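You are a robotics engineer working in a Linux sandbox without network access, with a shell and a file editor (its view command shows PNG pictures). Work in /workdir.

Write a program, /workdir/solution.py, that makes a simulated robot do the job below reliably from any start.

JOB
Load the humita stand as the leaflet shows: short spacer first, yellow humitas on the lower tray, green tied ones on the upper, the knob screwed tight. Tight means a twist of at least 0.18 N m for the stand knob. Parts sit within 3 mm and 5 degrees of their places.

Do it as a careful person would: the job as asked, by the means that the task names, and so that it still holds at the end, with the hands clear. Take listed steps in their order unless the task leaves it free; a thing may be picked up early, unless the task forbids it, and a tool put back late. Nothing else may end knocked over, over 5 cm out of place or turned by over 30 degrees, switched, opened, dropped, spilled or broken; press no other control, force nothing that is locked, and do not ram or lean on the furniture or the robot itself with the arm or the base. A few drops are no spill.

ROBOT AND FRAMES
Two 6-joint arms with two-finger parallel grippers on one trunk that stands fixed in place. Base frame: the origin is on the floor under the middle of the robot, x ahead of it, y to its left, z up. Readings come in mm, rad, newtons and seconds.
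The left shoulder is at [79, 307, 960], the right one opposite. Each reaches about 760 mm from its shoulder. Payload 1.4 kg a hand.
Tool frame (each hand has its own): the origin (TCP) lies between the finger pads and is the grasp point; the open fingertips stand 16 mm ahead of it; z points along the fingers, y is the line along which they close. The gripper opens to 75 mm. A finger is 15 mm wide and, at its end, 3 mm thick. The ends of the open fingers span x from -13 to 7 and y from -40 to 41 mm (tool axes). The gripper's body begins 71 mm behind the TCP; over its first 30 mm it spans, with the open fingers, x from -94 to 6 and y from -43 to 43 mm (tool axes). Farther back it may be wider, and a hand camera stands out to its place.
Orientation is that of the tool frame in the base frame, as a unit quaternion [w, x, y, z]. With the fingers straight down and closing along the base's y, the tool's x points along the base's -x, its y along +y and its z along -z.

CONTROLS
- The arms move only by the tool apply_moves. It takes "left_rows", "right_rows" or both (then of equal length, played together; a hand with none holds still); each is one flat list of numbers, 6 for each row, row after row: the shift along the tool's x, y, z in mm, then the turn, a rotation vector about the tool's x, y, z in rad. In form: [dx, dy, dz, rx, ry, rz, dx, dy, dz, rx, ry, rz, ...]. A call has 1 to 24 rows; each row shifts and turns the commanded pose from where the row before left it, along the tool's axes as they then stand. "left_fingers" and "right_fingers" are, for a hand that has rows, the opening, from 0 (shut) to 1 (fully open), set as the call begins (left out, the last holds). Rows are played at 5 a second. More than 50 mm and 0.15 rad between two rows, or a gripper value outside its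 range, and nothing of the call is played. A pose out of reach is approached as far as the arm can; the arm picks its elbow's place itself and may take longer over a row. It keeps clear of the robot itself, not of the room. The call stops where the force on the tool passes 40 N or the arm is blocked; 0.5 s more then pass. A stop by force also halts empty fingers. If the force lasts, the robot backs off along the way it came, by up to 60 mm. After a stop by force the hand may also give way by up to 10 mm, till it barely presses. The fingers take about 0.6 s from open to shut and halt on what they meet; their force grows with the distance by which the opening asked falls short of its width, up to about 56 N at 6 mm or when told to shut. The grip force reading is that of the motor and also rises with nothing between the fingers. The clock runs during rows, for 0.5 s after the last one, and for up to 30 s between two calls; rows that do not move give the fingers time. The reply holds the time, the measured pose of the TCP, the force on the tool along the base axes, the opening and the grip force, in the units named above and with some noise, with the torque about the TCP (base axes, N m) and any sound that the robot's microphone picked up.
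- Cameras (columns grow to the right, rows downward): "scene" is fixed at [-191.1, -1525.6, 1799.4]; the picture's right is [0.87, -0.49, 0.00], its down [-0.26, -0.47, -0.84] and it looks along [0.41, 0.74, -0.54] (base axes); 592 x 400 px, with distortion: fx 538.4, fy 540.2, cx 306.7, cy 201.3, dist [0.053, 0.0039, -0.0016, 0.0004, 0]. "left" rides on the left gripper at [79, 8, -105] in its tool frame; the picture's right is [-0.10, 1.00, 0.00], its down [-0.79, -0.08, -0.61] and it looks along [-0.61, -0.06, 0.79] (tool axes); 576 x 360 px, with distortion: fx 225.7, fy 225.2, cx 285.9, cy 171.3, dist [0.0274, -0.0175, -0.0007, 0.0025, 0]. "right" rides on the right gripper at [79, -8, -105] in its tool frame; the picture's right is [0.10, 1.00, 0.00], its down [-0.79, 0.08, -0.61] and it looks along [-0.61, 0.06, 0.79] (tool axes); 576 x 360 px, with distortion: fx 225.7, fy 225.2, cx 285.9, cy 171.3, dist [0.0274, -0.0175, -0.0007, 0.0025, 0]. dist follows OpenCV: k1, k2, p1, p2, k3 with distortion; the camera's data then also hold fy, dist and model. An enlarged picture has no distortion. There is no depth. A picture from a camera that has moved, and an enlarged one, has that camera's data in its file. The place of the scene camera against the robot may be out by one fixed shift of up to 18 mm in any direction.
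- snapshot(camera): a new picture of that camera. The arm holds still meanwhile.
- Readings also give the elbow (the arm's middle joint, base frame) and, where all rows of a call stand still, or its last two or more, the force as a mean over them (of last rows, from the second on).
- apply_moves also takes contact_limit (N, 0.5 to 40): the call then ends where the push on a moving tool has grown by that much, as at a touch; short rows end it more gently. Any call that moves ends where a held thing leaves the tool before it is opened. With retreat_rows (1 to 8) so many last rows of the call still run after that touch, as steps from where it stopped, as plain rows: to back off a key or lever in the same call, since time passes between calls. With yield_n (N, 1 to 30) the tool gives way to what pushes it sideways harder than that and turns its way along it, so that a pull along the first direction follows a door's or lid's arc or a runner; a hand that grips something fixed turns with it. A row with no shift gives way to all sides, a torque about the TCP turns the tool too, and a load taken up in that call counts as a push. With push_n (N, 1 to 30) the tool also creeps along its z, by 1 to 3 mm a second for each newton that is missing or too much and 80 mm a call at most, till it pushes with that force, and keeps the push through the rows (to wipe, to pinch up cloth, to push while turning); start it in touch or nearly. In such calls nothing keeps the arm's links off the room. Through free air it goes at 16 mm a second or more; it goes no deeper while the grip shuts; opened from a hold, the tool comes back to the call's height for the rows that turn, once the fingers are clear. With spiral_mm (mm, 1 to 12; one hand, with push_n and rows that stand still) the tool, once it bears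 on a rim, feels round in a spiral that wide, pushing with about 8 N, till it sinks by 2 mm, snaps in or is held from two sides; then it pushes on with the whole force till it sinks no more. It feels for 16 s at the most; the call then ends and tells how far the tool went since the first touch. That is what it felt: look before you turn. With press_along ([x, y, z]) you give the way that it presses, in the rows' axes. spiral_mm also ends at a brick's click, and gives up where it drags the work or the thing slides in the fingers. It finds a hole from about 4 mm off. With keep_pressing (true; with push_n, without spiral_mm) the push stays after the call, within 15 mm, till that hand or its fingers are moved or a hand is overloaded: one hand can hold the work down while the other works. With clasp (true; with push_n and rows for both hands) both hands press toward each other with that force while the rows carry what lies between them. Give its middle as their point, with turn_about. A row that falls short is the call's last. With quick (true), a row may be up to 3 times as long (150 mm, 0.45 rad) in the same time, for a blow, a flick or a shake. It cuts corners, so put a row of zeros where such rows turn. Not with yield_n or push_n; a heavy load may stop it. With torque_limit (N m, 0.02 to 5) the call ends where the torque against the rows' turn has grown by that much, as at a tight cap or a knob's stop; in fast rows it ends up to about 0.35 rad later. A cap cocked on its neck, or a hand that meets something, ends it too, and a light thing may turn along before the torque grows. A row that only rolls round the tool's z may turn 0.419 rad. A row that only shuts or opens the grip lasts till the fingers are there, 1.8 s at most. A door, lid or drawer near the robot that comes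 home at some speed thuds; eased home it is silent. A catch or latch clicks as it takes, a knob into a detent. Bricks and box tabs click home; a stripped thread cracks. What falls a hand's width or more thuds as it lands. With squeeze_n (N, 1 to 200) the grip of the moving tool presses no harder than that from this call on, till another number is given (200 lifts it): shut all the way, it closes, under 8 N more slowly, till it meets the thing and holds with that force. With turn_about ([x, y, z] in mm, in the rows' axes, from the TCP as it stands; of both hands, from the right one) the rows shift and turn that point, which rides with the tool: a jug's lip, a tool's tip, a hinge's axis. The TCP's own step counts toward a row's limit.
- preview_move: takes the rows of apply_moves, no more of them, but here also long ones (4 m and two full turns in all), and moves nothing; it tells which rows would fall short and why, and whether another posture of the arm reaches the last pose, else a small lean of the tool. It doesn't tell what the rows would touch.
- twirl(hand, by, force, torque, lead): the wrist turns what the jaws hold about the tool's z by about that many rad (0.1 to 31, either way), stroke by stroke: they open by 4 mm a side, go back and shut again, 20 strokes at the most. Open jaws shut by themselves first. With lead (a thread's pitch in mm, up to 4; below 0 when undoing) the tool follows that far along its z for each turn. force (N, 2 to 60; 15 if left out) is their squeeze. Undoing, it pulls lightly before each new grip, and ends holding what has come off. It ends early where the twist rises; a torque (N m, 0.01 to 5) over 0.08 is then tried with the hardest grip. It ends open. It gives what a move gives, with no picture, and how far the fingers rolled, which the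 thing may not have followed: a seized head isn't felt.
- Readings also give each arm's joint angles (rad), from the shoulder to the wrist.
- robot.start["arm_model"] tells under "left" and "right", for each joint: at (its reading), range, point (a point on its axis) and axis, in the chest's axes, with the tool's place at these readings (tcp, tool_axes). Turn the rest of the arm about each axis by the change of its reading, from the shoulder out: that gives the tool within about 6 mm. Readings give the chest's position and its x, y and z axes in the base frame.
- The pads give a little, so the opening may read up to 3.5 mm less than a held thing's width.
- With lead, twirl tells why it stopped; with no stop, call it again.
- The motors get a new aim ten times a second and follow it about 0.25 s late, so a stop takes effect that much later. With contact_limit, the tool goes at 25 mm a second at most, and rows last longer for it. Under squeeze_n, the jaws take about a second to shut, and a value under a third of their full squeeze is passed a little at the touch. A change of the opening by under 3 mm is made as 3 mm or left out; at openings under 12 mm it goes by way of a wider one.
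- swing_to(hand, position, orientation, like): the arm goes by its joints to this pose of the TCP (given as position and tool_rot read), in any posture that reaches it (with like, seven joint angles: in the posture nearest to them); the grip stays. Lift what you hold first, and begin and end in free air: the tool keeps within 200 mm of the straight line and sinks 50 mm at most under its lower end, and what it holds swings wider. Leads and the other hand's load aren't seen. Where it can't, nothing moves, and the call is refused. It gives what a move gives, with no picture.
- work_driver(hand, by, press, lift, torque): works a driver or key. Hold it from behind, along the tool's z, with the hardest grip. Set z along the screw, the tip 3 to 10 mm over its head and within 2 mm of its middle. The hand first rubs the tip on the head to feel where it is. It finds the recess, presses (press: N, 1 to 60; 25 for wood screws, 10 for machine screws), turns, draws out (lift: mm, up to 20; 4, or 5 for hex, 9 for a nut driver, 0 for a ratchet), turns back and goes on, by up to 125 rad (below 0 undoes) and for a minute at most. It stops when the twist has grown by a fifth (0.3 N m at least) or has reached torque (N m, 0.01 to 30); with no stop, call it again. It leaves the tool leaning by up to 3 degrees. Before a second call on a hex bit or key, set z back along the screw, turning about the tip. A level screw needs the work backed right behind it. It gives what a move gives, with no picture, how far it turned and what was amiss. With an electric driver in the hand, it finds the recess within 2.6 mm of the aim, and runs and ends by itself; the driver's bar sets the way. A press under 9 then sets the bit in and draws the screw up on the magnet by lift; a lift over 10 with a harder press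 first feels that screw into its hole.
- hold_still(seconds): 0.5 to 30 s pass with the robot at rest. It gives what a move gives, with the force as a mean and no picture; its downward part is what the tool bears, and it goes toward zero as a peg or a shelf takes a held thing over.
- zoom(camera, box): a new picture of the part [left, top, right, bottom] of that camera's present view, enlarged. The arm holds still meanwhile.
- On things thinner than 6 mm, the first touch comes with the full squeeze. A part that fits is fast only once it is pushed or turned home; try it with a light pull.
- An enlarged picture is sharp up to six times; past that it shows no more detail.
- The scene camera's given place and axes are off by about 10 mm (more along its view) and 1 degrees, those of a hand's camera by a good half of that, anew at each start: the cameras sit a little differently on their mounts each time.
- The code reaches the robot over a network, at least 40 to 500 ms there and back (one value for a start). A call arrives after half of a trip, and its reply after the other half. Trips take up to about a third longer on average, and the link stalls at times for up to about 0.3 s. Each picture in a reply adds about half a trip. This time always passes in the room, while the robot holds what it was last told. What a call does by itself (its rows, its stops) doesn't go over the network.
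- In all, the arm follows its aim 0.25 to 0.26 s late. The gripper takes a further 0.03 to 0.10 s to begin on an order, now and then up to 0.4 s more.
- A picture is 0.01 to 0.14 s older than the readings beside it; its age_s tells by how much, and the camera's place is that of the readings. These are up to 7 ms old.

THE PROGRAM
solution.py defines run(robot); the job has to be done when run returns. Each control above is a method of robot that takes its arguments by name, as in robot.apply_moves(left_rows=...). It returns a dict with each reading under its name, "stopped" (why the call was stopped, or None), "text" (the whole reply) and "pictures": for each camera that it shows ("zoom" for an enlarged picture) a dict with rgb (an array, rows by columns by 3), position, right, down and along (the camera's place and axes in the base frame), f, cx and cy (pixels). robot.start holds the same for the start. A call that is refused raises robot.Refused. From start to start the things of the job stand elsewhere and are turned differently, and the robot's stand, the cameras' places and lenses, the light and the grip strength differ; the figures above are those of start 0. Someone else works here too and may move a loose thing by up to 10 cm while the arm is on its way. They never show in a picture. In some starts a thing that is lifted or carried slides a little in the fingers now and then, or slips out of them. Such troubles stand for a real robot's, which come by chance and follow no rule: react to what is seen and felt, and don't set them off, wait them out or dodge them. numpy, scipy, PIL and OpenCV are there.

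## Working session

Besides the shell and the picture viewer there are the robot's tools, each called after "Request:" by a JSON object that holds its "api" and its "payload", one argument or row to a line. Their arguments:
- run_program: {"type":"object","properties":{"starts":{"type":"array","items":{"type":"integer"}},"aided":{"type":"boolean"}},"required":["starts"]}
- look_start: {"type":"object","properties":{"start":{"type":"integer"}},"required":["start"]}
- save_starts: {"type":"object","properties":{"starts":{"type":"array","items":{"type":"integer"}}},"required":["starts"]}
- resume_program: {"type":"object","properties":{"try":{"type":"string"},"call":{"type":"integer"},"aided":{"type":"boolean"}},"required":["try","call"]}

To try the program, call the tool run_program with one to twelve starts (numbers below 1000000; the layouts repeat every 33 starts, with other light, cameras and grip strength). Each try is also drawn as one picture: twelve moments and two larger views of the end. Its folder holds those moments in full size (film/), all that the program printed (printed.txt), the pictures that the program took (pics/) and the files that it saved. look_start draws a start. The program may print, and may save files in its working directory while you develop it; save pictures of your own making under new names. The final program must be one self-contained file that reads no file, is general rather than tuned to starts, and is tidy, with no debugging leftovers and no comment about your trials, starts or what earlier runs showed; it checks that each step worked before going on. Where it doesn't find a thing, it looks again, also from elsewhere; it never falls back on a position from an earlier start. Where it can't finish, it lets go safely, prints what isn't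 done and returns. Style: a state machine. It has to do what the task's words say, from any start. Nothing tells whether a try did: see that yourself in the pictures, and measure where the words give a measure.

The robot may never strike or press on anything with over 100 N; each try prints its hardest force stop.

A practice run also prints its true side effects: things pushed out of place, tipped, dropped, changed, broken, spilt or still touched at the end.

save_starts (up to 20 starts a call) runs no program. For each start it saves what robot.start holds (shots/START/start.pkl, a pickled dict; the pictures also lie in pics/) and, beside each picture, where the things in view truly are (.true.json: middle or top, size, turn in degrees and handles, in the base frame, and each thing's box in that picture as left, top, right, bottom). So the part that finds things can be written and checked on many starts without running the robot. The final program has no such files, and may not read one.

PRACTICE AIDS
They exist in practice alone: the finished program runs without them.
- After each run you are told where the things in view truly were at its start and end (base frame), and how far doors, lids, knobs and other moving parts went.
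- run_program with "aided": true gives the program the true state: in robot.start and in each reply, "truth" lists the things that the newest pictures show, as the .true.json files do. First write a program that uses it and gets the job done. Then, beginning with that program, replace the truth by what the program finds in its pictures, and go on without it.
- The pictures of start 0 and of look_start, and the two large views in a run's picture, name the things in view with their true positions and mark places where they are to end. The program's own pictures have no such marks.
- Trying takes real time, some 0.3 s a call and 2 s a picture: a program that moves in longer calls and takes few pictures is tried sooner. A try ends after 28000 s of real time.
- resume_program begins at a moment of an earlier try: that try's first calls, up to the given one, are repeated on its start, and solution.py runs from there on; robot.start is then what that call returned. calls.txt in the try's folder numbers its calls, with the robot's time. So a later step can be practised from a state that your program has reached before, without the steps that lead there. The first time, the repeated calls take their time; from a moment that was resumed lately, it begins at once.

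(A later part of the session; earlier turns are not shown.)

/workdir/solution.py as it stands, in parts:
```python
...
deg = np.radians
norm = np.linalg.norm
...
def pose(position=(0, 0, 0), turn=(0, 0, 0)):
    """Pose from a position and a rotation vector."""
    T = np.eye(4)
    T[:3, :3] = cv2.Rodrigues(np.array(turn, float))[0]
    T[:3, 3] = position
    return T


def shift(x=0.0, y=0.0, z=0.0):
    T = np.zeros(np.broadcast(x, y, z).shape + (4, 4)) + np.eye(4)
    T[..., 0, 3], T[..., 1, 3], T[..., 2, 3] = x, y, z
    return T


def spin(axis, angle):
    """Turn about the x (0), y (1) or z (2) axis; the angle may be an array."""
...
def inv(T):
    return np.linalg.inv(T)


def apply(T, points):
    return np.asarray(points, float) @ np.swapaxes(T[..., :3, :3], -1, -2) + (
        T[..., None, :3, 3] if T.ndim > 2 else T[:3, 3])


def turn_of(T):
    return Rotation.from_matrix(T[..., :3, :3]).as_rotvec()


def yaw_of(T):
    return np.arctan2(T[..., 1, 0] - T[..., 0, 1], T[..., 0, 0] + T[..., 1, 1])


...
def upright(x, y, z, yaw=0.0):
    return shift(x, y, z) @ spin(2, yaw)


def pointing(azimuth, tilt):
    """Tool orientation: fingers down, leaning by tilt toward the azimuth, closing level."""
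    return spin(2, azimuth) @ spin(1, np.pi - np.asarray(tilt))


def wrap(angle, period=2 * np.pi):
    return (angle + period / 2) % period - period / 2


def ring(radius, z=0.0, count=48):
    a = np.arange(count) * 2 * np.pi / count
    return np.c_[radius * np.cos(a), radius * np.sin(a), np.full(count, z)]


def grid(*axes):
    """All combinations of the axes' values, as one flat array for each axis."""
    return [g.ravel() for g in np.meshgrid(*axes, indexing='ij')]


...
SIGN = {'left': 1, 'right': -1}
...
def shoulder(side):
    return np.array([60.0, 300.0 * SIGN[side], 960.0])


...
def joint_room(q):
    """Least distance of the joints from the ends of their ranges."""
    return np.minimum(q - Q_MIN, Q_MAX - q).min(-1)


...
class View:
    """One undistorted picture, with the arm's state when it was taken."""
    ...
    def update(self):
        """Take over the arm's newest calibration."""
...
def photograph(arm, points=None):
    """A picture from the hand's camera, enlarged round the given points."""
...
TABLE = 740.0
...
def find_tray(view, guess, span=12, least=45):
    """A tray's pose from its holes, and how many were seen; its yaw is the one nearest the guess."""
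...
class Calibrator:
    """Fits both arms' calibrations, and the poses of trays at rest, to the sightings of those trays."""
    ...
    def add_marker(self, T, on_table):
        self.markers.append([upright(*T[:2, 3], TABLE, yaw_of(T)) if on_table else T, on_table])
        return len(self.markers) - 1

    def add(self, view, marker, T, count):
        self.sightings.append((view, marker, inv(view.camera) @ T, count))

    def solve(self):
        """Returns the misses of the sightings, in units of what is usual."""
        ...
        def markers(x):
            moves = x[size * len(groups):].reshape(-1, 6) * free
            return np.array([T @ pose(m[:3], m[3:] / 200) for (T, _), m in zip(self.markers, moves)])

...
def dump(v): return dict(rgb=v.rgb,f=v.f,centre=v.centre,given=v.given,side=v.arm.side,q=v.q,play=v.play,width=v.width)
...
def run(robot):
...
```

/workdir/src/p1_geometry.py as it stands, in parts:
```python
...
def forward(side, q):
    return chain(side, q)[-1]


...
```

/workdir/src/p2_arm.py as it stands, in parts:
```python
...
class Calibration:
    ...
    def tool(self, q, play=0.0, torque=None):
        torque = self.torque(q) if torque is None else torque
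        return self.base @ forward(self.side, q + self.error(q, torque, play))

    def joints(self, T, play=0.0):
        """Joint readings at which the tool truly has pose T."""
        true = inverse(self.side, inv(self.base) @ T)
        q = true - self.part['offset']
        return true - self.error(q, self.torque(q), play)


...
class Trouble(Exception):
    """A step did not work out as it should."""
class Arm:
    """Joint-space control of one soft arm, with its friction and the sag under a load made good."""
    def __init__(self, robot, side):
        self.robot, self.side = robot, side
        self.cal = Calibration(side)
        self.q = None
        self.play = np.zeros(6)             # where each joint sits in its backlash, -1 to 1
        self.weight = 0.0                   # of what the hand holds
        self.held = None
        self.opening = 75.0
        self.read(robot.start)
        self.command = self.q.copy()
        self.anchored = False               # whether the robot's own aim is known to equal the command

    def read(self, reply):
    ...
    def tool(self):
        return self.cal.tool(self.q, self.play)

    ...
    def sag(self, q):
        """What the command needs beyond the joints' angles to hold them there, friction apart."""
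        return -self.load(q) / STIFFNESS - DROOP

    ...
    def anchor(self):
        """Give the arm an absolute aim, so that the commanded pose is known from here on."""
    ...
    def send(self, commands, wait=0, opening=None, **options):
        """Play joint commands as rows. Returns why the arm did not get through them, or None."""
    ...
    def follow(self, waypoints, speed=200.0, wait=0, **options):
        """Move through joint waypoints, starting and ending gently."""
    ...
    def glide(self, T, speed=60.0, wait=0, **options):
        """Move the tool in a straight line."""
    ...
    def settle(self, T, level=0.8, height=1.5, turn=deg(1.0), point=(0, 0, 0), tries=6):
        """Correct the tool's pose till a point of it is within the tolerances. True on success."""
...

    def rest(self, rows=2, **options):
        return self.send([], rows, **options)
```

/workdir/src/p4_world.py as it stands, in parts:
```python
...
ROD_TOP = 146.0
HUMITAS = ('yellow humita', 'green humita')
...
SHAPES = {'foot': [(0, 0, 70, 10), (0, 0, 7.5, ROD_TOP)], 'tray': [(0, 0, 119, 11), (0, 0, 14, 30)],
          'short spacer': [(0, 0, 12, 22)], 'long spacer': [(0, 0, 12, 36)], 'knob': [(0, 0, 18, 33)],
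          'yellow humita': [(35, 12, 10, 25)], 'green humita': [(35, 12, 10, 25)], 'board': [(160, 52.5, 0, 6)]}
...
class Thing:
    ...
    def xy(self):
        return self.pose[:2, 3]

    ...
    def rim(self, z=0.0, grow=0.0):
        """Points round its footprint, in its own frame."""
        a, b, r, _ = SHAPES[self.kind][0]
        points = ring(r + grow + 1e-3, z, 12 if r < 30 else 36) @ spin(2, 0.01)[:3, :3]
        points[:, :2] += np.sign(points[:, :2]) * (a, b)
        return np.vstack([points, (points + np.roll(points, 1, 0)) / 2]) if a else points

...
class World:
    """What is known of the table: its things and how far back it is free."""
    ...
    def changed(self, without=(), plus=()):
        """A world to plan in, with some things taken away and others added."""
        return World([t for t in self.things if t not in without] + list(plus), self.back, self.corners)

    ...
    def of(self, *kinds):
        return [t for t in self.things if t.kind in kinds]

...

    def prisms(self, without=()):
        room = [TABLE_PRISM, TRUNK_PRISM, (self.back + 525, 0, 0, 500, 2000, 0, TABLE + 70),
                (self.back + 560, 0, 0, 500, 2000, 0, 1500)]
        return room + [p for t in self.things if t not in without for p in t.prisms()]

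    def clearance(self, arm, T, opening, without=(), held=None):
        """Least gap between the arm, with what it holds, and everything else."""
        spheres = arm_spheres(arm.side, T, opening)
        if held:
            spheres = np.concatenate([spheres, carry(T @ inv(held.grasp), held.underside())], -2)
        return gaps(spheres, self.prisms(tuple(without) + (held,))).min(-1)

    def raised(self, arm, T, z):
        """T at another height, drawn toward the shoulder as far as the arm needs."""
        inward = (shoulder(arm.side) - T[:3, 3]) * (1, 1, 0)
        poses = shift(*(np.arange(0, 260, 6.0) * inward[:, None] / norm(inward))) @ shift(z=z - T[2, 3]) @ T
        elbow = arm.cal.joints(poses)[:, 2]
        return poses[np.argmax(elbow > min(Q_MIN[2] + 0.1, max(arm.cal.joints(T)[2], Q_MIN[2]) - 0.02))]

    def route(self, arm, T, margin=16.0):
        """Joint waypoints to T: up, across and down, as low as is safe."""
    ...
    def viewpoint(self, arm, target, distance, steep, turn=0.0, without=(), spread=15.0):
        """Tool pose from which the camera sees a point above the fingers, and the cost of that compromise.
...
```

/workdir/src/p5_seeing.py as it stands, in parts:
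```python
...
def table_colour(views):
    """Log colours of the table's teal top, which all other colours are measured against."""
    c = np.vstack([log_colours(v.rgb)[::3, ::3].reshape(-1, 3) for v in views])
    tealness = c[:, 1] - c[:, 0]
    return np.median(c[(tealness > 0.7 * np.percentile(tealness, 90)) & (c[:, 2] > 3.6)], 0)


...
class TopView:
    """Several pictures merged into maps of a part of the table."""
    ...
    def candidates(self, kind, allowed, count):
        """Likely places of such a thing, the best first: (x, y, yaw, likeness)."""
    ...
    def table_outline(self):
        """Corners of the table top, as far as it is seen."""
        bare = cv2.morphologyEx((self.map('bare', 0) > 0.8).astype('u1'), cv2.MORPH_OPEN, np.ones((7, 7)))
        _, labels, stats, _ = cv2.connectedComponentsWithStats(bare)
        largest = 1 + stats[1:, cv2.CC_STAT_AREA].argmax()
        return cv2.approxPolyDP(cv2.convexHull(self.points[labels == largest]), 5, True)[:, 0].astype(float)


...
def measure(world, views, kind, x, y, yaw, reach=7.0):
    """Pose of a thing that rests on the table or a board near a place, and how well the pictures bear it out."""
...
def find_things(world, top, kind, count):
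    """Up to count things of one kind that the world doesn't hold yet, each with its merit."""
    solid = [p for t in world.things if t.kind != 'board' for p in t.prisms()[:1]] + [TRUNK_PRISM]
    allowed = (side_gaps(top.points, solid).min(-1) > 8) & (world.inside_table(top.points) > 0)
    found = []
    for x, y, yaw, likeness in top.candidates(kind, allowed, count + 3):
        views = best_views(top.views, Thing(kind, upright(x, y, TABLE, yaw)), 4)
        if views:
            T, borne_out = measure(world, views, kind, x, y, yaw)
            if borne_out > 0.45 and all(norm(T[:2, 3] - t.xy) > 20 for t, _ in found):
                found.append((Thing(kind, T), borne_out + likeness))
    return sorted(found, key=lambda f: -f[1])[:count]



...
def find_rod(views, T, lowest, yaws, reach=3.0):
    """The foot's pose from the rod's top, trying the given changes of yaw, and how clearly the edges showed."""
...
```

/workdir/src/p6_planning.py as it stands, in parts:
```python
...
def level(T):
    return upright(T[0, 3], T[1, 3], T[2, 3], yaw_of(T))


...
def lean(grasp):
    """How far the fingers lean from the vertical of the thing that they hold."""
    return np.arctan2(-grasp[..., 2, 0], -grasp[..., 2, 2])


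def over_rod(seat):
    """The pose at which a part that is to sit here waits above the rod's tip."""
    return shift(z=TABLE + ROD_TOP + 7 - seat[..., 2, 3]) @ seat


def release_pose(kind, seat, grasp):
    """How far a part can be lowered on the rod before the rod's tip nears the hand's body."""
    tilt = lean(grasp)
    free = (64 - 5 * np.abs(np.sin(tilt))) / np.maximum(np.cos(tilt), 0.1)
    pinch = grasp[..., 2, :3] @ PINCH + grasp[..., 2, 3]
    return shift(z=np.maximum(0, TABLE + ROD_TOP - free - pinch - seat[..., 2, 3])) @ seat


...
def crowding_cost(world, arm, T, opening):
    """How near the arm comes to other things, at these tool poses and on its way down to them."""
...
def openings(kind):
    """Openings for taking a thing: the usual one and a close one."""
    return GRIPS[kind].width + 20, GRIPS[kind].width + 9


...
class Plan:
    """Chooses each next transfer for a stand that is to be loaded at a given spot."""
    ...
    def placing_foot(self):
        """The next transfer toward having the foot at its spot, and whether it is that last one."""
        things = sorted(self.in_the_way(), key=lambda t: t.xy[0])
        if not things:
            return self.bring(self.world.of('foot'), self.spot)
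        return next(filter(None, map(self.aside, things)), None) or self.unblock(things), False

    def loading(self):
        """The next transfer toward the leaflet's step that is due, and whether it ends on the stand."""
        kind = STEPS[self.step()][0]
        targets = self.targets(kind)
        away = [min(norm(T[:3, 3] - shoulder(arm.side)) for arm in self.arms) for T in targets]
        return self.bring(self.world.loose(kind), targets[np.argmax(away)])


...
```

```bash
cd /workdir; cat > src/p7_eyes.py <<'E'


# ---------------------------------------------------------------- two arms at one table

def rest_joints(side):
    return np.array([0.7 * SIGN[side], -0.15, 1.85, 1.2, 0, 0])


class Cell:
    """The arms and the world that they share; one arm works while the other rests out of its way."""

    def __init__(self, robot):
        self.robot, self.world = robot, World()
        self.arms = [Arm(robot, 'right'), Arm(robot, 'left')]
        self.active = None

    def spread_arms(self):
        for arm in self.arms:
            arm.follow([rest_joints(arm.side)], opening=8)

    def park(self):
        if self.active:
            arm = self.active
            self.travel(arm, arm.cal.tool(rest_joints(arm.side)))
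            self.active = None

    def travel(self, arm, T, wait=0, opening=None, margin=16.0):
        """Move a hand to a pose through free air."""
        if self.active is not arm:
            self.park()
            self.active = arm
        if opening is not None and opening > arm.opening:
            arm.opening = opening
        for _ in range(3):
            why = arm.follow(self.world.route(arm, T, margin), 130 if arm.held else 220, wait, opening=opening)
            arm.check_hold()
            if not why:
                return
            if 'out of reach' not in why:
                break
        raise Trouble('the %s arm was stopped on its way: %s' % (arm.side, why))


# ---------------------------------------------------------------- finding and measuring things

COUNTS = {'board': 2, 'tray': 2, 'foot': 1, 'yellow humita': 4, 'green humita': 4, 'knob': 1, 'long spacer': 1,
          'short spacer': 1}
TABLE_REGION = (150, -780), (960, 780)
HALF_PICTURES = ([0, 0, 320, 200], [256, 0, 576, 200])
# Hand poses for pictures of the whole table: x, y (outward), z, azimuth (outward) and tilt in degrees.
OVERVIEW = [(300, 430, 1000, 10, 3), (430, 410, 1010, 5, 22), (440, 140, 1010, -15, 22), (300, 130, 1000, -15, 3)]


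def surroundings(thing, margin):
    return apply(thing.pose, np.vstack([thing.rim(0, margin), thing.rim(min(thing.height, 36), margin)]))


class Eyes:
    """Everything that is done with the hands' cameras."""

    def __init__(self, cell):
        self.cell, self.world = cell, cell.world
        self.calibrator = Calibrator(cell.arms)

    def overview(self, arm, x, y, z, azimuth, tilt):
        s = SIGN[arm.side]
        self.cell.travel(arm, shift(x, y * s, z) @ pointing(deg(azimuth * s), deg(tilt)), wait=3, opening=8)
        views = [View(arm.robot.zoom(camera=arm.side, box=box)['pictures']['zoom'], arm) for box in HALF_PICTURES]
        arm.samples += views
        arm.table_colour = table_colour(arm.samples[:8])
        return views

    def sight_tray(self, arm, guess):
        """Add a picture of a tray on the table to the calibration."""
        calibrator = self.calibrator
        known = sum(s[0].arm is arm for s in calibrator.sightings)
        away = [norm(T[:2, 3] - guess[:2, 3]) for T, _ in calibrator.markers]
        marker = int(np.argmin(away)) if min(away, default=NEVER) < 200 else None
        if marker is not None:
            guess = upright(*guess[:3, 3], yaw_of(calibrator.markers[marker][0]))
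        view = photograph(arm, apply(guess, ring(160 if known < 3 else 135)))
        T, count = find_tray(view, guess, span=60 if known < 3 else 24)
        if T is not None:
            calibrator.add(view, calibrator.add_marker(T, True) if marker is None else marker, T, count)
            calibrator.solve()

    def calibrate_roughly(self):
        """Look over the table, and use each tray that shows on the way to calibrate the arms."""
        views = []
        for arm in self.cell.arms:
            for place in OVERVIEW:
                views += self.overview(arm, *place)
                for x, y, _, likeness in TopView(views[-2:], *TABLE_REGION, 4.0).candidates('tray', 1, 2):
                    if likeness > 0.6 and norm(views[-1].eye - (x, y, TABLE)) < 680:
                        self.sight_tray(arm, upright(x, y, TABLE))
        return views

    def sighting_poses(self, arm, count):
        """Postures, as unlike as can be, from which a tray shows well; each with that tray's pose."""
        trays = np.array([T for T, _ in self.calibrator.markers])
        r, bearing, z, azimuth, tilt = grid(
            np.arange(300, 620, 50), deg(np.arange(-45, 61, 15)) * -SIGN[arm.side],
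            (830, 900, 980) if self.world.of('foot') else (950, 1000), deg(np.arange(-90, 91, 30)), deg([-10, 10, 28, 45]))
        x, y, _ = shoulder(arm.side)
        poses = shift(x + r * np.cos(bearing), y + r * np.sin(bearing), z) @ pointing(bearing + azimuth, tilt)
        cameras = poses @ arm.cal.mount
        p = apply(inv(cameras), trays[:, :3, 3])
        far, u, v = norm(p, axis=2), p[..., 0] / p[..., 2], p[..., 1] / p[..., 2]
        shows = ((p[..., 2] > 0) & (abs(u) < 0.8) & (v > -0.55) & (v < 0.3 * abs(u) - 0.05) & (far > 170) & (far < 560)
                 & ((cameras[:, 2, 3, None] - TABLE) / far > 0.48))
        good = np.nonzero(shows.any(1) & (joint_room(arm.cal.joints(poses)) > 0.12))[0]
        good = good[self.world.clearance(arm, poses[good], 10) > 45]
        poses, which = poses[good], np.where(shows, far, np.inf).argmin(1)[good]
        q = arm.cal.joints(poses)
        features = np.c_[q * (1.5, 1.5, 1.2, 1, 1, 0.7), which]
        picks = [norm(features - features.mean(0), axis=1).argmin()]
        while len(picks) < count:
            picks.append(norm(features[:, None] - features[picks], axis=2).min(1).argmax())
        order = [picks.pop(0)]
        while picks:
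            order.append(picks.pop(norm(q[picks] - q[order[-1]], axis=1).argmin()))
        return [(poses[k], trays[which[k]]) for k in order]

    def calibrate(self, arm, count=10):
        for T, tray in self.sighting_poses(arm, count):
            self.cell.travel(arm, T, wait=3, opening=8, margin=30)
            self.sight_tray(arm, tray)

    def take_stock(self, views):
        """Find, in pictures of the whole table, all things that are not on the stand. Returns the kinds missing."""
        world = self.world
        for view in views:
            view.update()
        top = TopView(views, *TABLE_REGION)
        if not any(t.fitted for t in world.things):
            world.corners, world.things = top.table_outline(), []
        world.things = [t for t in world.things if t.fitted or t.kind == 'board']
        for kind, count in COUNTS.items():
            world.things += [t for t, _ in find_things(world, top, kind, count - len(world.of(kind)))]
        if not any(t.fitted for t in world.things):
            world.back = max([t.xy[0] + SHAPES[t.kind][0][2] for t in world.things] + [520])
        return [kind for kind, count in COUNTS.items() if len(world.of(kind)) < count]

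    def survey(self):
        arms = sorted(self.cell.arms, key=lambda arm: arm is not self.cell.active)
        return self.take_stock([v for arm in arms for place in OVERVIEW for v in self.overview(arm, *place)])

    def face(self, arm, point, distance, steep, turn=0.0, without=(), spread=15.0, opening=None):
        """Bring the camera to where it sees a point well."""
        T, cost = self.world.viewpoint(arm, point, distance, deg(steep), deg(turn), without, spread)
        if cost > 100:
            raise Trouble('no place from which to look')
        self.cell.travel(arm, T, wait=3, opening=opening)

    def remeasure(self, thing, views, reach=7.0):
        """A thing's pose by these pictures, or None if they don't show it about where it is thought to be."""
        if thing.kind == 'tray':
            T, _ = find_tray(views[0], thing.pose, span=24, least=30)
            return T if T is None else upright(*T[:2, 3], thing.pose[2, 3], yaw_of(T))
        T, borne_out = measure(self.world, views, thing.kind, *thing.xy, yaw_of(thing.pose), reach)
        return T if borne_out > 0.5 else None

    def locate(self, arm, thing, opening):
        """Measure a loose thing from near by; returns the picture."""
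        big = thing.kind in ('tray', 'foot')
        self.face(arm, apply(thing.pose, (0, 0, 10)), 250 if big else 190, 58, without=[thing], opening=opening)
        view = photograph(arm, surroundings(thing, 16))
        T = self.remeasure(thing, [view])
        if T is None:
            raise Trouble('the %s is not where it was' % thing.kind)
        thing.pose = T
        return view

    def locate_rod(self, arm, foot, stack, whole_turn=False):
        """Measure the rod's top from two sides; stack is the height up to which parts cover the rod."""
        views = []
        for turn in (-35, 35):
            self.face(arm, apply(foot.pose, (0, 0, 134)), 160, 35, turn, self.world.on_stand(), 8)
            views.append(photograph(arm, apply(foot.pose, np.vstack([ring(14, 104), ring(14, 152)]))))
        yaws = deg(np.arange(-45, 45, 1.5) if whole_turn else np.arange(-9, 9.1, 1))
        T, clarity = find_rod(views, foot.pose, max(108, stack), yaws, 4.0)
        print('rod', (T - foot.pose)[:3, 3], np.degrees(wrap(yaw_of(T) - yaw_of(foot.pose))), clarity)
        if clarity < 25:
            raise Trouble('the rod is not where it was')
        foot.pose = upright(*T[:2, 3], TABLE, yaw_of(T))
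        return views
E
cat > src/p8_hands.py <<'E'


# ---------------------------------------------------------------- taking and placing things

class Hands:
    """Everything that is done with the grippers."""

    def __init__(self, cell, eyes):
        self.cell, self.eyes, self.world = cell, eyes, cell.world

    def take(self, arm, thing, grasp):
        """Pick a thing up."""
        world, grip = self.world, GRIPS[thing.kind]
        wide, close = openings(thing.kind)
        views = [self.eyes.locate(arm, thing, wide)]
        if thing.kind == 'foot':
            before = yaw_of(thing.pose)
            self.eyes.locate_rod(arm, thing, 0, whole_turn=True)
            grasp = spin(2, wrap(before - yaw_of(thing.pose))) @ grasp
        T = level(thing.pose) @ grasp
        costs = [crowding_cost(world.changed([thing]), arm, T, opening) for opening in (wide, close)]
        opening = wide if costs[0] < costs[1] + 0.7 else close
        hover = world.raised(arm, T, T[2, 3] + thing.height - grip.corner + 14)
        self.cell.travel(arm, hover, wait=2, opening=opening)
        views.append(photograph(arm, surroundings(thing, 16)))
        print(' hover', (self.eyes.remeasure(thing, views[1:], 4) is not None) and (self.eyes.remeasure(thing, views[1:], 4) - thing.pose)[:3, 3])
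        arm.glide(T, 50, wait=1)
        ok = arm.settle(T, level=1.5, height=1.2, turn=deg(1.5), point=PINCH)
        print(' at grasp', ok, (inv(T) @ arm.tool)[:3, 3], np.degrees(turn_of(inv(T) @ arm.tool)))
        arm.rest(2, opening=0, squeeze_n=grip.squeeze)
        print(' width', arm.width, arm.reply[arm.side + '_finger_force'])
        frame = level(thing.pose)
        frame[:2, 3] += arm.tool[:2, 1] * -apply(inv(arm.tool), frame[:3, 3] + (0, 0, grip.corner + 8))[1]
        if thing.kind in HUMITAS + ('foot',):
            across = np.arctan2(arm.tool[1, 1], arm.tool[0, 1])
            frame = frame @ spin(2, wrap(across - yaw_of(frame), np.pi / 2))
        thing.grasp = inv(frame) @ arm.tool
        arm.held, arm.weight = thing, grip.weight
        arm.check_hold()
        arm.glide(world.raised(arm, arm.tool, arm.tool[2, 3] + 25), 50, wait=2)
        arm.check_hold()
        print(' lifted', arm.width, (arm.tool @ inv(thing.grasp))[:3, 3] - frame[:3, 3])
        self.inspect(arm)

    def inspect(self, arm):
        thing = arm.held
        thing.pose = arm.tool @ inv(thing.grasp)
        view = photograph(arm, surroundings(thing, 10) if thing.kind != 'foot' else None)
        if thing.kind == 'tray':
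            T, n = find_tray(view, thing.pose, least=25)
            if T is not None:
                print(' in hand', n, (inv(thing.pose) @ T)[:3, 3], np.degrees(turn_of(inv(thing.pose) @ T)))
                thing.grasp = inv(T) @ view.tool

    def let_go(self, arm, at, rise):
        """Open the fingers and lift the hand off what it held."""
        thing = arm.held
        arm.rest(2, opening=openings(thing.kind)[1] + 2)
        print(' released', arm.reply.get('sound'), [k for k in arm.reply if 'sound' in k or 'hear' in k])
        thing.pose, thing.grasp = at, None
        arm.held, arm.weight = None, 0.0
        arm.glide(self.world.raised(arm, arm.tool, arm.tool[2, 3] + rise), 70)

    def put(self, arm, target):
        """Set the held thing down."""
        thing = arm.held
        grip = GRIPS[thing.kind]
        T = target @ thing.grasp
        self.cell.travel(arm, self.world.raised(arm, T, T[2, 3] + 30), wait=2)
        self.inspect(arm)
        T = shift(z=4 if thing.kind in HUMITAS else 1.2) @ target @ thing.grasp
        centre = apply(inv(thing.grasp), (0, 0, 5))
        arm.glide(shift(z=6) @ T, 50, wait=1)
        ok = arm.settle(shift(z=6) @ T, level=1.0, height=3, point=centre)
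        arm.glide(T, 30, wait=1)
        ok = ok, arm.settle(T, level=1.2, height=1.2, point=centre, tries=3)
        print(' at put', ok, (arm.tool @ inv(thing.grasp))[:3, 3] - target[:3, 3])
        if grip.weight > 2:
            arm.weight = 0.0
            arm.glide(shift(z=-1.5) @ arm.tool, 20, wait=1)
        at = arm.tool @ inv(thing.grasp)
        self.let_go(arm, upright(*at[:2, 3], target[2, 3], yaw_of(at)), thing.height - grip.corner + 14)

    def thread(self, arm, seat):
        """Lower the held spacer or tray onto the rod."""
        thing = arm.held
        T = over_rod(seat) @ thing.grasp
        self.cell.travel(arm, shift(z=6) @ T, wait=2)
        self.inspect(arm)
        T = over_rod(seat) @ thing.grasp
        mouth = inv(thing.grasp)[:3, 3]
        arm.glide(T, 30, wait=1)
        ok = arm.settle(T, level=0.7, height=3, turn=deg(0.7), point=mouth)
        print(' over rod', ok, (arm.tool @ inv(thing.grasp))[:3, 3] - over_rod(seat)[:3, 3], arm.force)
        photograph(arm, apply(seat @ shift(z=TABLE - seat[2, 3]), np.vstack([ring(25, 120), ring(25, 185)])))
        end = release_pose(thing.kind, shift(z=1.5) @ seat, thing.grasp)
        z = over_rod(seat)[2, 3]
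        while z > end[2, 3]:
            z = max(z - 10, end[2, 3])
            why = arm.glide(shift(z=z - seat[2, 3]) @ seat @ thing.grasp, 25, wait=1)
            now = arm.tool @ inv(thing.grasp)
            print('  down', round(z - TABLE), now[:3, 3] - (*seat[:2, 3], z), arm.force, why)
            if now[2, 3] - z > 8:
                raise Trouble('stuck')
        self.let_go(arm, seat, TABLE + ROD_TOP + 25 - arm.tool[2, 3])
E
cat > src/p9_job.py <<'E'


# ---------------------------------------------------------------- the job

class Job:
    """The state machine: each state is a method that returns the next one."""

    def __init__(self, robot):
        self.cell = Cell(robot)
        self.world, self.arms = self.cell.world, self.cell.arms
        self.eyes = Eyes(self.cell)
        self.hands = Hands(self.cell, self.eyes)
        self.plan = None

    def calibrate(self):
        self.cell.spread_arms()
        print('missing', self.eyes.take_stock(self.eyes.calibrate_roughly()), len(self.eyes.calibrator.sightings))
        for arm in self.arms[::-1]:
            self.eyes.calibrate(arm)
        print('rms', np.sqrt((self.eyes.calibrator.solve() ** 2).mean()), len(self.eyes.calibrator.sightings))
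        return self.survey

    def survey(self):
        missing = self.eyes.survey()
        if missing:
            raise Trouble('cannot find: ' + ', '.join(missing))
        return self.choose_spot

    def choose_spot(self):
        self.plan = Plan(self.world, self.arms, choose_spot(self.world, self.arms))
        return self.place_foot

    def place_foot(self):
        transfer, arrives = self.plan.placing_foot()
        show(transfer, arrives)
        self.hands.take(transfer.arm, transfer.thing, transfer.grasp)
        self.hands.put(transfer.arm, transfer.target)
        if not arrives:
            return self.place_foot
        foot = transfer.thing
        self.eyes.locate(transfer.arm, foot, None)
        self.eyes.locate_rod(transfer.arm, foot, 0, whole_turn=True)
        if abs(wrap(yaw_of(foot.pose) - yaw_of(self.plan.spot), np.pi / 2)) > deg(10):
            return self.place_foot
        foot.fitted, self.plan.spot = True, foot.pose
        return self.load

    def load(self):
        step = self.plan.step()
        if step == len(STEPS) - 1:
            return None
        transfer, arrives = self.plan.loading()
        show(transfer, arrives)
        arm, thing, target = transfer.arm, transfer.thing, transfer.target
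        foot, = self.world.of('foot')
        on_rod = arrives and thing.kind not in HUMITAS
        if on_rod:
            self.eyes.locate_rod(arm, foot, STEPS[step][1])
            target, self.plan.spot = foot.pose @ inv(self.plan.spot) @ target, foot.pose
        elif arrives:
            tray = max((t for t in self.world.of('tray') if t.fitted), key=lambda t: t.pose[2, 3])
            self.eyes.face(arm, target[:3, 3], 230, 55, without=[tray])
            T, n = find_tray(photograph(arm, surroundings(tray, 5)), tray.pose, least=25)
            print('tray', n, T is not None and ((inv(tray.pose) @ T)[:3, 3], np.degrees(turn_of(inv(tray.pose) @ T))))
            if T is not None:
                target, tray.pose = level(T) @ inv(tray.pose) @ target, level(T)
        self.hands.take(arm, thing, transfer.grasp)
        if on_rod:
            self.hands.thread(arm, target)
        else:
            self.hands.put(arm, target)
        thing.fitted = arrives
        return self.load
E
python - <<'E'
s=open('/workdir/src/p2_arm.py').read()
s=s.replace("""        self.opening = 75.0
""","""        self.opening = 75.0
        self.samples, self.table_colour = [], None      # pictures of the table, and its colour in them
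""")
s=s.replace("""    def rest(self, rows=2, **options):
        return self.send([], rows, **options)
""","""    def rest(self, rows=2, **options):
        return self.send([], rows, **options)

    def check_hold(self):
        \"\"\"Raise Trouble if the fingers are no longer as far apart as the held thing is wide.\"\"\"
        if self.held and self.width < 0.6 * GRIPS[self.held.kind].width:
            raise Trouble('the %s is not in the hand' % self.held.kind)
""")
open('/workdir/src/p2_arm.py','w').write(s)
s=open('/workdir/src/p4_world.py').read()
s=s.replace("""    def prisms(self, without=()):
        room""","""    def on_stand(self):
        return [t for t in self.things if t.fitted or t.kind == 'foot']

    def prisms(self, without=()):
        room""")
open('/workdir/src/p4_world.py','w').write(s)
s=open('/workdir/src/p5_seeing.py').read()
s=s.replace("for x, y, yaw, likeness in top.candidates(kind, allowed, count + 3):","for x, y, yaw, likeness in top.candidates(kind, allowed, count + 3) if count else ():")
open('/workdir/src/p5_seeing.py','w').write(s)
E
cat > dev/harness.py <<'E'


# ======== practice harness
import pickle,time,traceback,io,os,glob,zlib
np.set_printoptions(precision=1,suppress=True,linewidth=200)
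TRACE=[]
NAMES={'steamer stand foot':'foot','steamer tray':'tray','short spacer':'short spacer','long spacer':'long spacer','stand knob':'knob','cheese humita':'yellow humita','sweet humita':'green humita','cheese humita board':'board','sweet humita board':'board'}
class Spy:
    def __init__(s,robot): s.r=robot; s.n=0; s.start=robot.start; s.Refused=robot.Refused; s.clock=0; s.truth=None; s.last=None
    def __getattr__(s,name):
        f=getattr(s.r,name)
        def call(**k):
            s.n+=1
            rep=f(**k); s.last=rep
            s.clock=rep.get('clock',s.clock)
            if rep.get('truth'): s.truth=rep['truth']
            odd={a:b for a,b in rep.items() if not a.startswith(('left_','right_','chest')) and a not in('clock','text','pictures','truth') and b}
            if odd: print('   [%d %s]'%(s.n,name),odd)
            return rep
        return call
class Pk(pickle.Pickler):
    def persistent_id(s,o):
        if isinstance(o,Spy): return ('robot',)
        if isinstance(o,type) and globals().get(o.__name__) is o and o.__module__==__name__: return ('class',o.__name__)
        if isinstance(o,dict) and 'steel' in o and 'covered' in o: return ('empty',)
        if isinstance(o,dict) and 'text' in o and 'pictures' in o: return ('value',{k:v for k,v in o.items() if k!='pictures'})
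        if isinstance(o,np.ndarray) and o.ndim==3 and o.dtype==np.uint8: return ('jpg',cv2.imencode('.jpg',o,[1,97])[1].tobytes())
class Un(pickle.Unpickler):
    def persistent_load(s,p):
        if p[0]=='jpg': return cv2.imdecode(np.frombuffer(p[1],'u1'),1)
        return s.robot if p[0]=='robot' else globals()[p[1]] if p[0]=='class' else {} if p[0]=='empty' else p[1]
def restore(path,robot=None):
    u=Un(open(path,'rb')); u.robot=robot; return u.load()
def show(t,arrives):
    T=t.target@t.grasp
    print('== %s%s %s tilt %.0f cost %.1f from'%('' if arrives else 'aside ',t.thing.kind,t.arm.side,np.degrees(lean(t.grasp)),t.cost),t.thing.pose[:3,3],'to',t.target[:3,3],'yaw %.0f'%np.degrees(yaw_of(t.target)))
VLOG=[]
_init=View.__init__
def _logged(s,picture,arm=None):
    _init(s,picture,arm)
    if arm:
        import sys
        who=[];f=sys._getframe(1)
        while f and len(who)<5:
            if not f.f_code.co_name.startswith(('<','photograph','run','drive')): who.append(f.f_code.co_name)
            f=f.f_back
        h=arm.held
        VLOG.append(dict(n=arm.robot.n,who=who,jpg=cv2.imencode('.jpg',s.rgb,[1,97])[1].tobytes(),f=s.f,centre=s.centre,given=s.given,side=arm.side,q=s.q,play=s.play,width=s.width,cal=arm.cal.x,colour=arm.table_colour,
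            held=h and (h.kind,h.grasp.copy()),things=[(t.kind,t.pose.copy(),t.fitted) for t in JOB.world.things],truth=arm.robot.truth))
View.__init__=_logged
def drive(robot,resume=None,first=None,stop=None):
    global JOB
    spy=Spy(robot)
    if resume:
        d=restore(glob.glob('/workdir/runs/'+resume)[0],spy); JOB=d['job']; spy.n=d['n']; spy.start=d['start']; state=getattr(JOB,d['state'])
    else:
        JOB=Job(spy); state=JOB.calibrate
    job=JOB
    try:
        if first: state=first(job) 
        while state:
            Pk(open('ck_%04d.pkl'%spy.n,'wb')).dump(dict(job=job,n=spy.n,state=state.__name__,start={'pictures':{k:{a:b for a,b in v.items() if a!='rgb'} for k,v in spy.start['pictures'].items()}}))
            print('#### call %d t=%.0f %s'%(spy.n,spy.clock,state.__name__))
            if stop and stop(job,state): break
            state=job.advance(state) if hasattr(job,'advance') else state()
        Pk(open('end_%04d.pkl'%spy.n,'wb')).dump(dict(job=job,n=spy.n,state='load',start={'pictures':{k:{a:b for a,b in v.items() if a!='rgb'} for k,v in spy.start['pictures'].items()}}))
    except Exception:
        print(traceback.format_exc()[-900:])
    finally:
        pickle.dump(VLOG,open('views.pkl','wb'))
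        print('#### end call %d t=%.0f'%(spy.n,spy.clock))
E
cat > dev/build.sh <<'E'
#!/bin/bash
cd /workdir; cat src/p[1-9]* dev/harness.py > solution.py
if [ -f "$1" ]; then cat $1 >> solution.py; else echo "def run(robot): drive(robot${1:+,$1})" >> solution.py; fi
python -m py_compile solution.py && rm -rf __pycache__
E
chmod +x dev/build.sh; dev/build.sh; tail -2 solution.py; head -12 runs/015_start22/calls.txt; ls runs/015_start22
```

```text
        print('#### end call %d t=%.0f'%(spy.n,spy.clock))
def run(robot): drive(robot)
1 0.8 s swing_to
2 4.0 s apply_moves
3 4.9 s swing_to
4 8.5 s apply_moves
5 8.7 s zoom
6 9.1 s zoom
7 9.5 s zoom
8 12.1 s apply_moves
9 12.3 s zoom
10 12.7 s zoom
11 13.0 s zoom
12 16.3 s apply_moves
calls.txt
film
film.png
log.pkl
pics
printed.txt
solution.py
```

Request:
{"api": "run_program", "payload": {
  "starts": [12,22],
  "aided": true
}}

```text
start 12: the program ran to its end; ended at 266 s after 162 calls; force stops 0; side effects: steam sleeve is still touched; picture: runs/016_start12/film.png
truly, at the start (base frame, mm): steamer stand foot middle [499.0, -88.0, 813.0], turned -73.0 degrees; short spacer middle [645.0, -40.0, 751.0], turned 169.0 degrees; steamer tray middle [542.0, 214.0, 755.0], turned -90.0 degrees; cheese humita middle [310.0, 14.0, 757.0], turned 173.0 degrees; cheese humita middle [283.0, 117.0, 758.0], turned 138.0 degrees; cheese humita middle [293.0, 223.0, 758.0], turned 1.0 degrees; cheese humita middle [292.0, 336.0, 758.0], turned -61.0 degrees; long spacer middle [330.0, -121.0, 758.0], turned -127.0 degrees; steamer tray middle [555.0, -456.0, 755.0], turned -94.0 degrees; sweet humita middle [294.0, -226.0, 758.0], turned 146.0 degrees; sweet humita middle [314.0, -320.0,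 758.0], turned -5.0 degrees; sweet humita middle [352.0, -407.0, 758.0], turned -52.0 degrees; sweet humita middle [295.0, -587.0, 752.0], turned 62.0 degrees; stand knob middle [453.0, -219.0, 756.0], turned 120.0 degrees; cheese humita board middle [292.0, 184.0, 743.0], turned -91.0 degrees; sweet humita board middle [313.0, -359.0, 743.0], turned -91.0 degrees
truly, at the end (base frame, mm): steamer stand foot middle [479.0, -26.0, 813.0], turned -97.0 degrees; short spacer middle [481.0, -24.0, 879.0], turned -176.0 degrees; steamer tray middle [542.0, 214.0, 755.0], turned -90.0 degrees; cheese humita middle [310.0, 14.0, 757.0], turned 173.0 degrees; cheese humita middle [283.0, 117.0, 758.0], turned 138.0 degrees; cheese humita middle [293.0, 223.0, 758.0], turned 1.0 degrees; cheese humita middle [292.0, 336.0, 758.0], turned -61.0 degrees; long spacer middle [330.0, -121.0, 758.0], turned -127.0 degrees; steamer tray middle [555.0, -456.0, 755.0], turned -94.0 degrees; sweet humita middle [294.0, -226.0, 758.0], turned 146.0 degrees; sweet humita middle [314.0, -320.0, 758.0], turned -5.0 degrees; sweet humita middle [352.0, -407.0, 758.0], turned -52.0 degrees; sweet humita middle [295.0, -587.0, 752.0], turned 62.0 degrees; stand knob middle [453.0, -219.0, 756.0], turned 120.0 degrees; cheese humita board middle [292.0, 184.0, 743.0], turned -91.0 degrees; leaflet middle [813.0, -53.0, 873.0], turned -89.0 degrees
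 allow a turn about the tool's z of": [1.571, -2.618]}
   [139 apply_moves] {"right joints allow a turn about the tool's z of": [2.618, -1.396]}
rod [ 1.2  0.5 -0.2] -0.4586309315746696 74.1307
#### call 140 t=229 load
== short spacer right tilt 45 cost 0.0 from [637.5 -51.7 739.9] to [472.9 -35.4 750. ] yaw 22
   [141 apply_moves] {"right joints allow a turn about the tool's z of": [1.571, -2.618]}
   [143 apply_moves] {"right joints allow a turn about the tool's z of": [2.618, -1.396]}
rod [-0.8  0.3 -0.1] -0.2813524114422891 73.901215
   [145 apply_moves] {"right joints allow a turn about the tool's z of": [2.094, -1.92]}
   [147 apply_moves] {"right joints allow a turn about the tool's z of": [1.92, -2.094]}
 hover [2.  1.5 0. ]
   [149 apply_moves] {"right joints allow a turn about the tool's z of": [1.92, -2.094]}
   [150 apply_moves] {"right joints allow a turn about the tool's z of": [1.92, -2.094]}
   [151 apply_moves] {"right joints allow a turn about the tool's z of": [1.92, -2.094]}
 at grasp True [0.5 0.2 0.3] [ 0.2 -0.2  0.1]
   [152 apply_moves] {"right joints allow a turn about the tool's z of": [1.92, -2.094]}
 width 23.8 31.6
   [153 apply_moves] {"right joints allow a turn about the tool's z of": [1.92, -2.094]}
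 lifted 23.8 [-2.9 -1.2 21.4]
   [155 apply_moves] {"right joints allow a turn about the tool's z of": [2.269, -1.92]}
   [157 apply_moves] {"right joints allow a turn about the tool's z of": [2.269, -1.92]}
 over rod True [0.6 0.2 2.4] [ 0.  -0.1  3.2]
   [159 apply_moves] {"right joints allow a turn about the tool's z of": [2.269, -1.92]}
  down 143 [0.6 0.3 2.5] [ 0.6 -0.3  3.3] None
   [160 apply_moves] {"right joints allow a turn about the tool's z of": [2.269, -1.92]}
  down 133 [-0.   0.3  2.3] [ 0.5 -0.1  3.3] None
   [161 apply_moves] {"right joints allow a turn about the tool's z of": [2.269, -1.92]}
  down 123 [1.3 0.8 5.9] [-0.9 -1.1  5.4] None
   [162 apply_moves] {"right joints allow a turn about the tool's z of": [2.094, -1.92]}
  down 113 [ 2.1  1.5 14. ] [-3.3 -2.7  7.6] None
Traceback (most recent call last):
  File "solution.py", line 1834, in drive
    state=job.advance(state) if hasattr(job,'advance') else state()
                                                            ~~~~~^^
  File "solution.py", line 1765, in load
    self.hands.thread(arm, target)
    ~~~~~~~~~~~~~~~~~^^^^^^^^^^^^^
  File "solution.py", line 1695, in thread
    raise Trouble('stuck')
<run_path>.Trouble: stuck

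#### end call 162 t=266

start 22: the program ran to its end; ended at 230 s after 121 calls; force stops 0; side effects: steam foot is still touched; picture: runs/016_start22/film.png
truly, at the start (base frame, mm): steamer stand foot middle [548.0, -72.0, 813.0], turned 150.0 degrees; short spacer middle [254.0, -23.0, 751.0], turned 80.0 degrees; steamer tray middle [527.0, 245.0, 755.0], turned -94.0 degrees; cheese humita middle [295.0, 71.0, 758.0], turned -159.0 degrees; cheese humita middle [312.0, 156.0, 758.0], turned -4.0 degrees; cheese humita middle [266.0, 251.0, 758.0], turned -79.0 degrees; cheese humita middle [353.0, 452.0, 752.0], turned 68.0 degrees; long spacer middle [416.0, 0.0, 758.0], turned 42.0 degrees; steamer tray middle [536.0, -333.0, 755.0], turned -89.0 degrees; sweet humita middle [346.0, -123.0, 758.0], turned -64.0 degrees; sweet humita middle [349.0, -256.0, 758.0], turned -160.0 degrees; sweet humita middle [304.0, -515.0, 752.0], turned 12.0 degrees; sweet humita middle [286.0, -374.0, 758.0], turned 73.0 degrees; stand knob middle [431.0, 75.0, 756.0], turned -166.0 degrees; cheese humita board middle [312.0, 195.0, 743.0], turned -90.0 degrees; sweet humita board middle [333.0, -270.0, 743.0], turned -91.0 degrees
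truly, at the end (base frame, mm): steamer stand foot middle [492.0, -113.0, 818.0], turned 158.0 degrees; short spacer middle [254.0, -23.0, 751.0], turned 80.0 degrees; steamer tray middle [527.0, 245.0, 755.0], turned -94.0 degrees; cheese humita middle [295.0, 71.0, 758.0], turned -159.0 degrees; cheese humita middle [312.0, 156.0, 758.0], turned -4.0 degrees; cheese humita middle [266.0, 251.0, 758.0], turned -79.0 degrees; cheese humita middle [353.0, 452.0, 752.0], turned 68.0 degrees; long spacer middle [416.0, 0.0, 758.0], turned 42.0 degrees; steamer tray middle [536.0, -333.0, 755.0], turned -89.0 degrees; sweet humita middle [346.0, -123.0, 758.0], turned -64.0 degrees; sweet humita middle [349.0, -256.0, 758.0], turned -160.0 degrees; sweet humita middle [304.0, -515.0, 752.0], turned 12.0 degrees; sweet humita middle [286.0, -374.0, 758.0], turned 73.0 degrees; stand knob middle [431.0, 75.0, 756.0], turned -166.0 degrees; sweet humita board middle [333.0, -270.0, 743.0], turned -91.0 degrees; leaflet middle [823.0, -78.0, 873.0], turned -79.0 degrees
ow a turn about the tool's z of": [2.269, -1.92]}
   [105 apply_moves] {"left joints allow a turn about the tool's z of": [2.443, -1.745]}
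#### call 107 t=173 choose_spot
#### call 107 t=173 place_foot
== foot left tilt 45 cost 0.1 from [543.4 -69.1 739.8] to [ 506. -120.  740.] yaw -21
   [108 apply_moves] {"left joints allow a turn about the tool's z of": [2.094, -2.094]}
   [110 apply_moves] {"left joints allow a turn about the tool's z of": [1.571, -2.443]}
   [112 apply_moves] {"left joints allow a turn about the tool's z of": [2.618, -1.396]}
rod [-0.1  0.1 -0. ] -30.334121353587335 63.727287
   [114 apply_moves] {"left joints allow a turn about the tool's z of": [2.793, -1.396]}
 hover False
   [116 apply_moves] {"left joints allow a turn about the tool's z of": [2.793, -1.396]}
 at grasp True [-0.1  0.6 -0.8] [-0.1  0.   0.1]
   [117 apply_moves] {"left joints allow a turn about the tool's z of": [2.793, -1.396]}
 width 13.2 56.8
   [118 apply_moves] {'stopped': 'stopped in row 10 (left hand): the arm was blocked; the commanded pose is now the measured one', "left joints allow a turn about the tool's z of": [2.793, -1.396], 'stops so far': 1, 'stopped in row 10 (left hand)': 'the arm was blocked; the commanded pose is now the measured one'}
 lifted 9.8 [-16.3   0.   12.3]
   [120 swing_to] {'stops so far': 1}
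   [121 apply_moves] {'stopped': 'stopped in row 9 (left hand): the arm was blocked; the commanded pose is now the measured one', "left joints allow a turn about the tool's z of": [2.443, -1.571], 'stops so far': 2, 'stopped in row 9 (left hand)': 'the arm was blocked; the commanded pose is now the measured one'}
Traceback (most recent call last):
  File "solution.py", line 1834, in drive
    state=job.advance(state) if hasattr(job,'advance') else state()
                                                            ~~~~~^^
  File "solution.py", line 1733, in place_foot
    self.hands.put(transfer.arm, transfer.target)
    ~~~~~~~~~~~~~~^^^^^^^^^^^^^^^^^^^^^^^^^^^^^^^
  File "solution.py", line 1660, in put
    self.cell.travel(arm, self.world.raised(arm, T, T[2, 3] + 30), wait=2)
    ~~~~~~~~~~~~~~~~^^^^^^^^^^^^^^^^^^^^^^^^^^^^^^^^^^^^^^^^^^^^^^^^^^^^^^
  File "solution.py", line 1446, in travel
    raise Trouble('the %s arm was stopped on its way: %s' % (arm.side, why))
<run_path>.Trouble: the left arm was stopped on its way: stopped in row 9 (left hand): the arm was blocked; the commanded pose is now the measured one

#### end call 121 t=229
```

```bash
cd /workdir; grep -v "joints allow" runs/016_start12/printed.txt | head -40; echo; grep -v "joints allow" runs/016_start22/printed.txt | head -8; sed -n 116,122p runs/016_start22/calls.txt; cat dev/e5.py
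```

```text
#### call 0 t=0 calibrate
missing [] 7
rms 0.634861257033477 26
#### call 79 t=130 survey
#### call 105 t=160 choose_spot
#### call 105 t=160 place_foot
== foot right tilt 40 cost 0.1 from [491.3 -97.6 740. ] to [474. -40. 740.] yaw -8
rod [ 1.1  1.2 -0.3] 15.636873048184942 68.71767
 hover [-3.1 -0.4  0. ]
 at grasp True [-0.   0.6 -1.5] [-0.1 -0.2  0.2]
 width 12.2 52.8
 lifted 9.9 [ 2.1  7.9 29. ]
 at put (False, False) [2.2 3.  3.1]
 released None []
rod [ 1.2  0.5 -0.2] -0.4586309315746696 74.1307
#### call 140 t=229 load
== short spacer right tilt 45 cost 0.0 from [637.5 -51.7 739.9] to [472.9 -35.4 750. ] yaw 22
rod [-0.8  0.3 -0.1] -0.2813524114422891 73.901215
 hover [2.  1.5 0. ]
 at grasp True [0.5 0.2 0.3] [ 0.2 -0.2  0.1]
 width 23.8 31.6
 lifted 23.8 [-2.9 -1.2 21.4]
 over rod True [0.6 0.2 2.4] [ 0.  -0.1  3.2]
  down 143 [0.6 0.3 2.5] [ 0.6 -0.3  3.3] None
  down 133 [-0.   0.3  2.3] [ 0.5 -0.1  3.3] None
  down 123 [1.3 0.8 5.9] [-0.9 -1.1  5.4] None
  down 113 [ 2.1  1.5 14. ] [-3.3 -2.7  7.6] None
Traceback (most recent call last):
  File "solution.py", line 1834, in drive
    state=job.advance(state) if hasattr(job,'advance') else state()
                                                            ~~~~~^^
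  File "solution.py", line 1765, in load
    self.hands.thread(arm, target)
    ~~~~~~~~~~~~~~~~~^^^^^^^^^^^^^
  File "solution.py", line 1695, in thread
    raise Trouble('stuck')
<run_path>.Trouble: stuck

#### end call 162 t=266

#### call 0 t=0 calibrate
missing [] 8
rms 0.6454394982646501 28
#### call 82 t=141 survey
#### call 107 t=173 choose_spot
#### call 107 t=173 place_foot
== foot left tilt 45 cost 0.1 from [543.4 -69.1 739.8] to [ 506. -120.  740.] yaw -21
rod [-0.1  0.1 -0. ] -30.334121353587335 63.727287
116 220.4 s apply_moves
117 221.8 s apply_moves
118 225.0 s apply_moves
119 225.3 s zoom
120 226.4 s swing_to
121 229.4 s apply_moves
import pickle,time
np.set_printoptions(precision=2,suppress=True,linewidth=160)
def things(r,name): return [t for t in r['truth'] if t['name']==name]
def run(robot):
    rng=np.random.default_rng(1)
    A=Arm(robot,'right'); A.anchor(); print('anchor lag',A.lag*1e3)
    t0=time.time(); log=[]
    for n in range(24):
        while 1:
            T=shift(rng.uniform(300,540),rng.uniform(-520,-250),rng.uniform(850,920))@pointing(rng.uniform(-1.3,1.3),rng.uniform(0,.6))
            if joint_room(inverse('right',T))>.1 and joint_room(inverse('right',shift(z=-30)@T))>.1: break
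        s=A.follow([A.cal.joints(T)],wait=1)
        e0=A.tool[:3,3]-T[:3,3]; c=A.clock; l=A.lag*1e3
        ok=A.settle(T); e1=A.tool[:3,3]-T[:3,3]; c=A.clock-c
        T2=shift(z=-25)@T
        A.glide(T2,speed=30,wait=1); e2=A.tool[:3,3]-T2[:3,3]
        print(n,s,'arrive',e0,'settle',ok,round(c,1),e1,'down',e2,'bias',A.bias*1e3)
    print(time.time()-t0,A.clock)
    A.follow([A.cal.joints(shift(430,-330,900)@pointing(0,0))],wait=3)
    v=photograph(A); print(v.f,v.centre,v.size)
    sc=robot.start['pictures']['scene']; S=View(sc)
    for nm,R in (('side',pointing(0,0)),('front',pointing(1.57,0))):
      for op in (75,30):
        T=shift(400,-300,900)@R
        e=S.eye-(T[:3,3]+[0,0,100]); e/=norm(e)
        k=np.cross([0,-1,0],e); T=shift(400,-300,930)@pose(turn=k/norm(k)*np.arccos(-e[1]))@R
        q=A.cal.joints(T); print(q)
        A.follow([q],wait=4,opening=op)
        uv=S.project(apply(A.tool,[-10,0,-85]))
        z=robot.zoom(camera='scene',box=[int(max(0,uv[0]-110)),int(max(0,uv[1]-95)),int(uv[0]+110),int(uv[1]+95)])['pictures']['zoom']
        log.append((z,A.tool,A.q,op))
    pickle.dump(log,open('log.pkl','wb'))
```

View /workdir/runs/016_start22/film.png

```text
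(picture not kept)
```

```bash
cd /workdir; python - <<'E'
s=open('dev/harness.py').read()
s=s.replace("not a.startswith(('left_','right_','chest'))","not a.startswith(('left_','right_','chest','stops so','stopped in')) and 'joints allow' not in a")
s=s.replace("def drive(robot,","""_print=print
LOGF=[]
def print(*a,**k):
    line=' '.join(('%.2f'%x if isinstance(x,(float,np.floating)) else str(x)) for x in a)
    if not LOGF: LOGF.append(open('log.txt','w'))
    LOGF[0].write(line+'\\n'); LOGF[0].flush()
def resync(job,robot):
    for arm in job.arms:
        try: arm.read(robot.start)
        except Exception as e: pass
        arm.anchored=False
def drive(robot,""")
s=s.replace("spy.start=d['start']; state","spy.start=d['start']; spy.first=robot.start; state")
open('dev/harness.py','w').write(s)
s=open('src/p8_hands.py').read()
s=s.replace("""        if thing.kind == 'foot':
            before = yaw_of(thing.pose)
            self.eyes.locate_rod(arm, thing, 0, whole_turn=True)
            grasp = spin(2, wrap(before - yaw_of(thing.pose))) @ grasp
""","")
open('src/p8_hands.py','w').write(s)
E
cat > dev/x.py <<'E'
def first(job):
    arm=job.arms[1]; arm.read(arm.robot.first); arm.command=arm.q.copy(); arm.anchored=False; arm.anchor(); arm.opening=0
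    T0=arm.tool
    def rep(tag,why):
        D=inv(forward('left',arm.q))@forward('left',cmd)
        print(tag,'err mm %.0f rad %.3f'%(norm(D[:3,3]),norm(turn_of(D))),'dq',(cmd-arm.q)*1e3,'moved',arm.tool[:3,3]-T0[:3,3],'F',arm.force,why)
    for w,z in ((3,0),(6,0),(8,0),(9.5,0),(10.5,0),(11.5,0),(11.5,10),(11.5,20),(11.5,30),(12.5,30)):
        arm.weight=w
        q=arm.cal.joints(shift(z=z)@T0); cmd=q+arm.sag(q)
        why=arm.send([cmd],1); rep((w,z),why)
        if why: break
    if not why:
        for n in (2,4,8,12): rep(('rest',n),arm.rest(n))
    return None
def run(robot): drive(robot,'016_start22/ck_0107.pkl',first)
E
dev/build.sh dev/x.py
```

```text
(no output)
```

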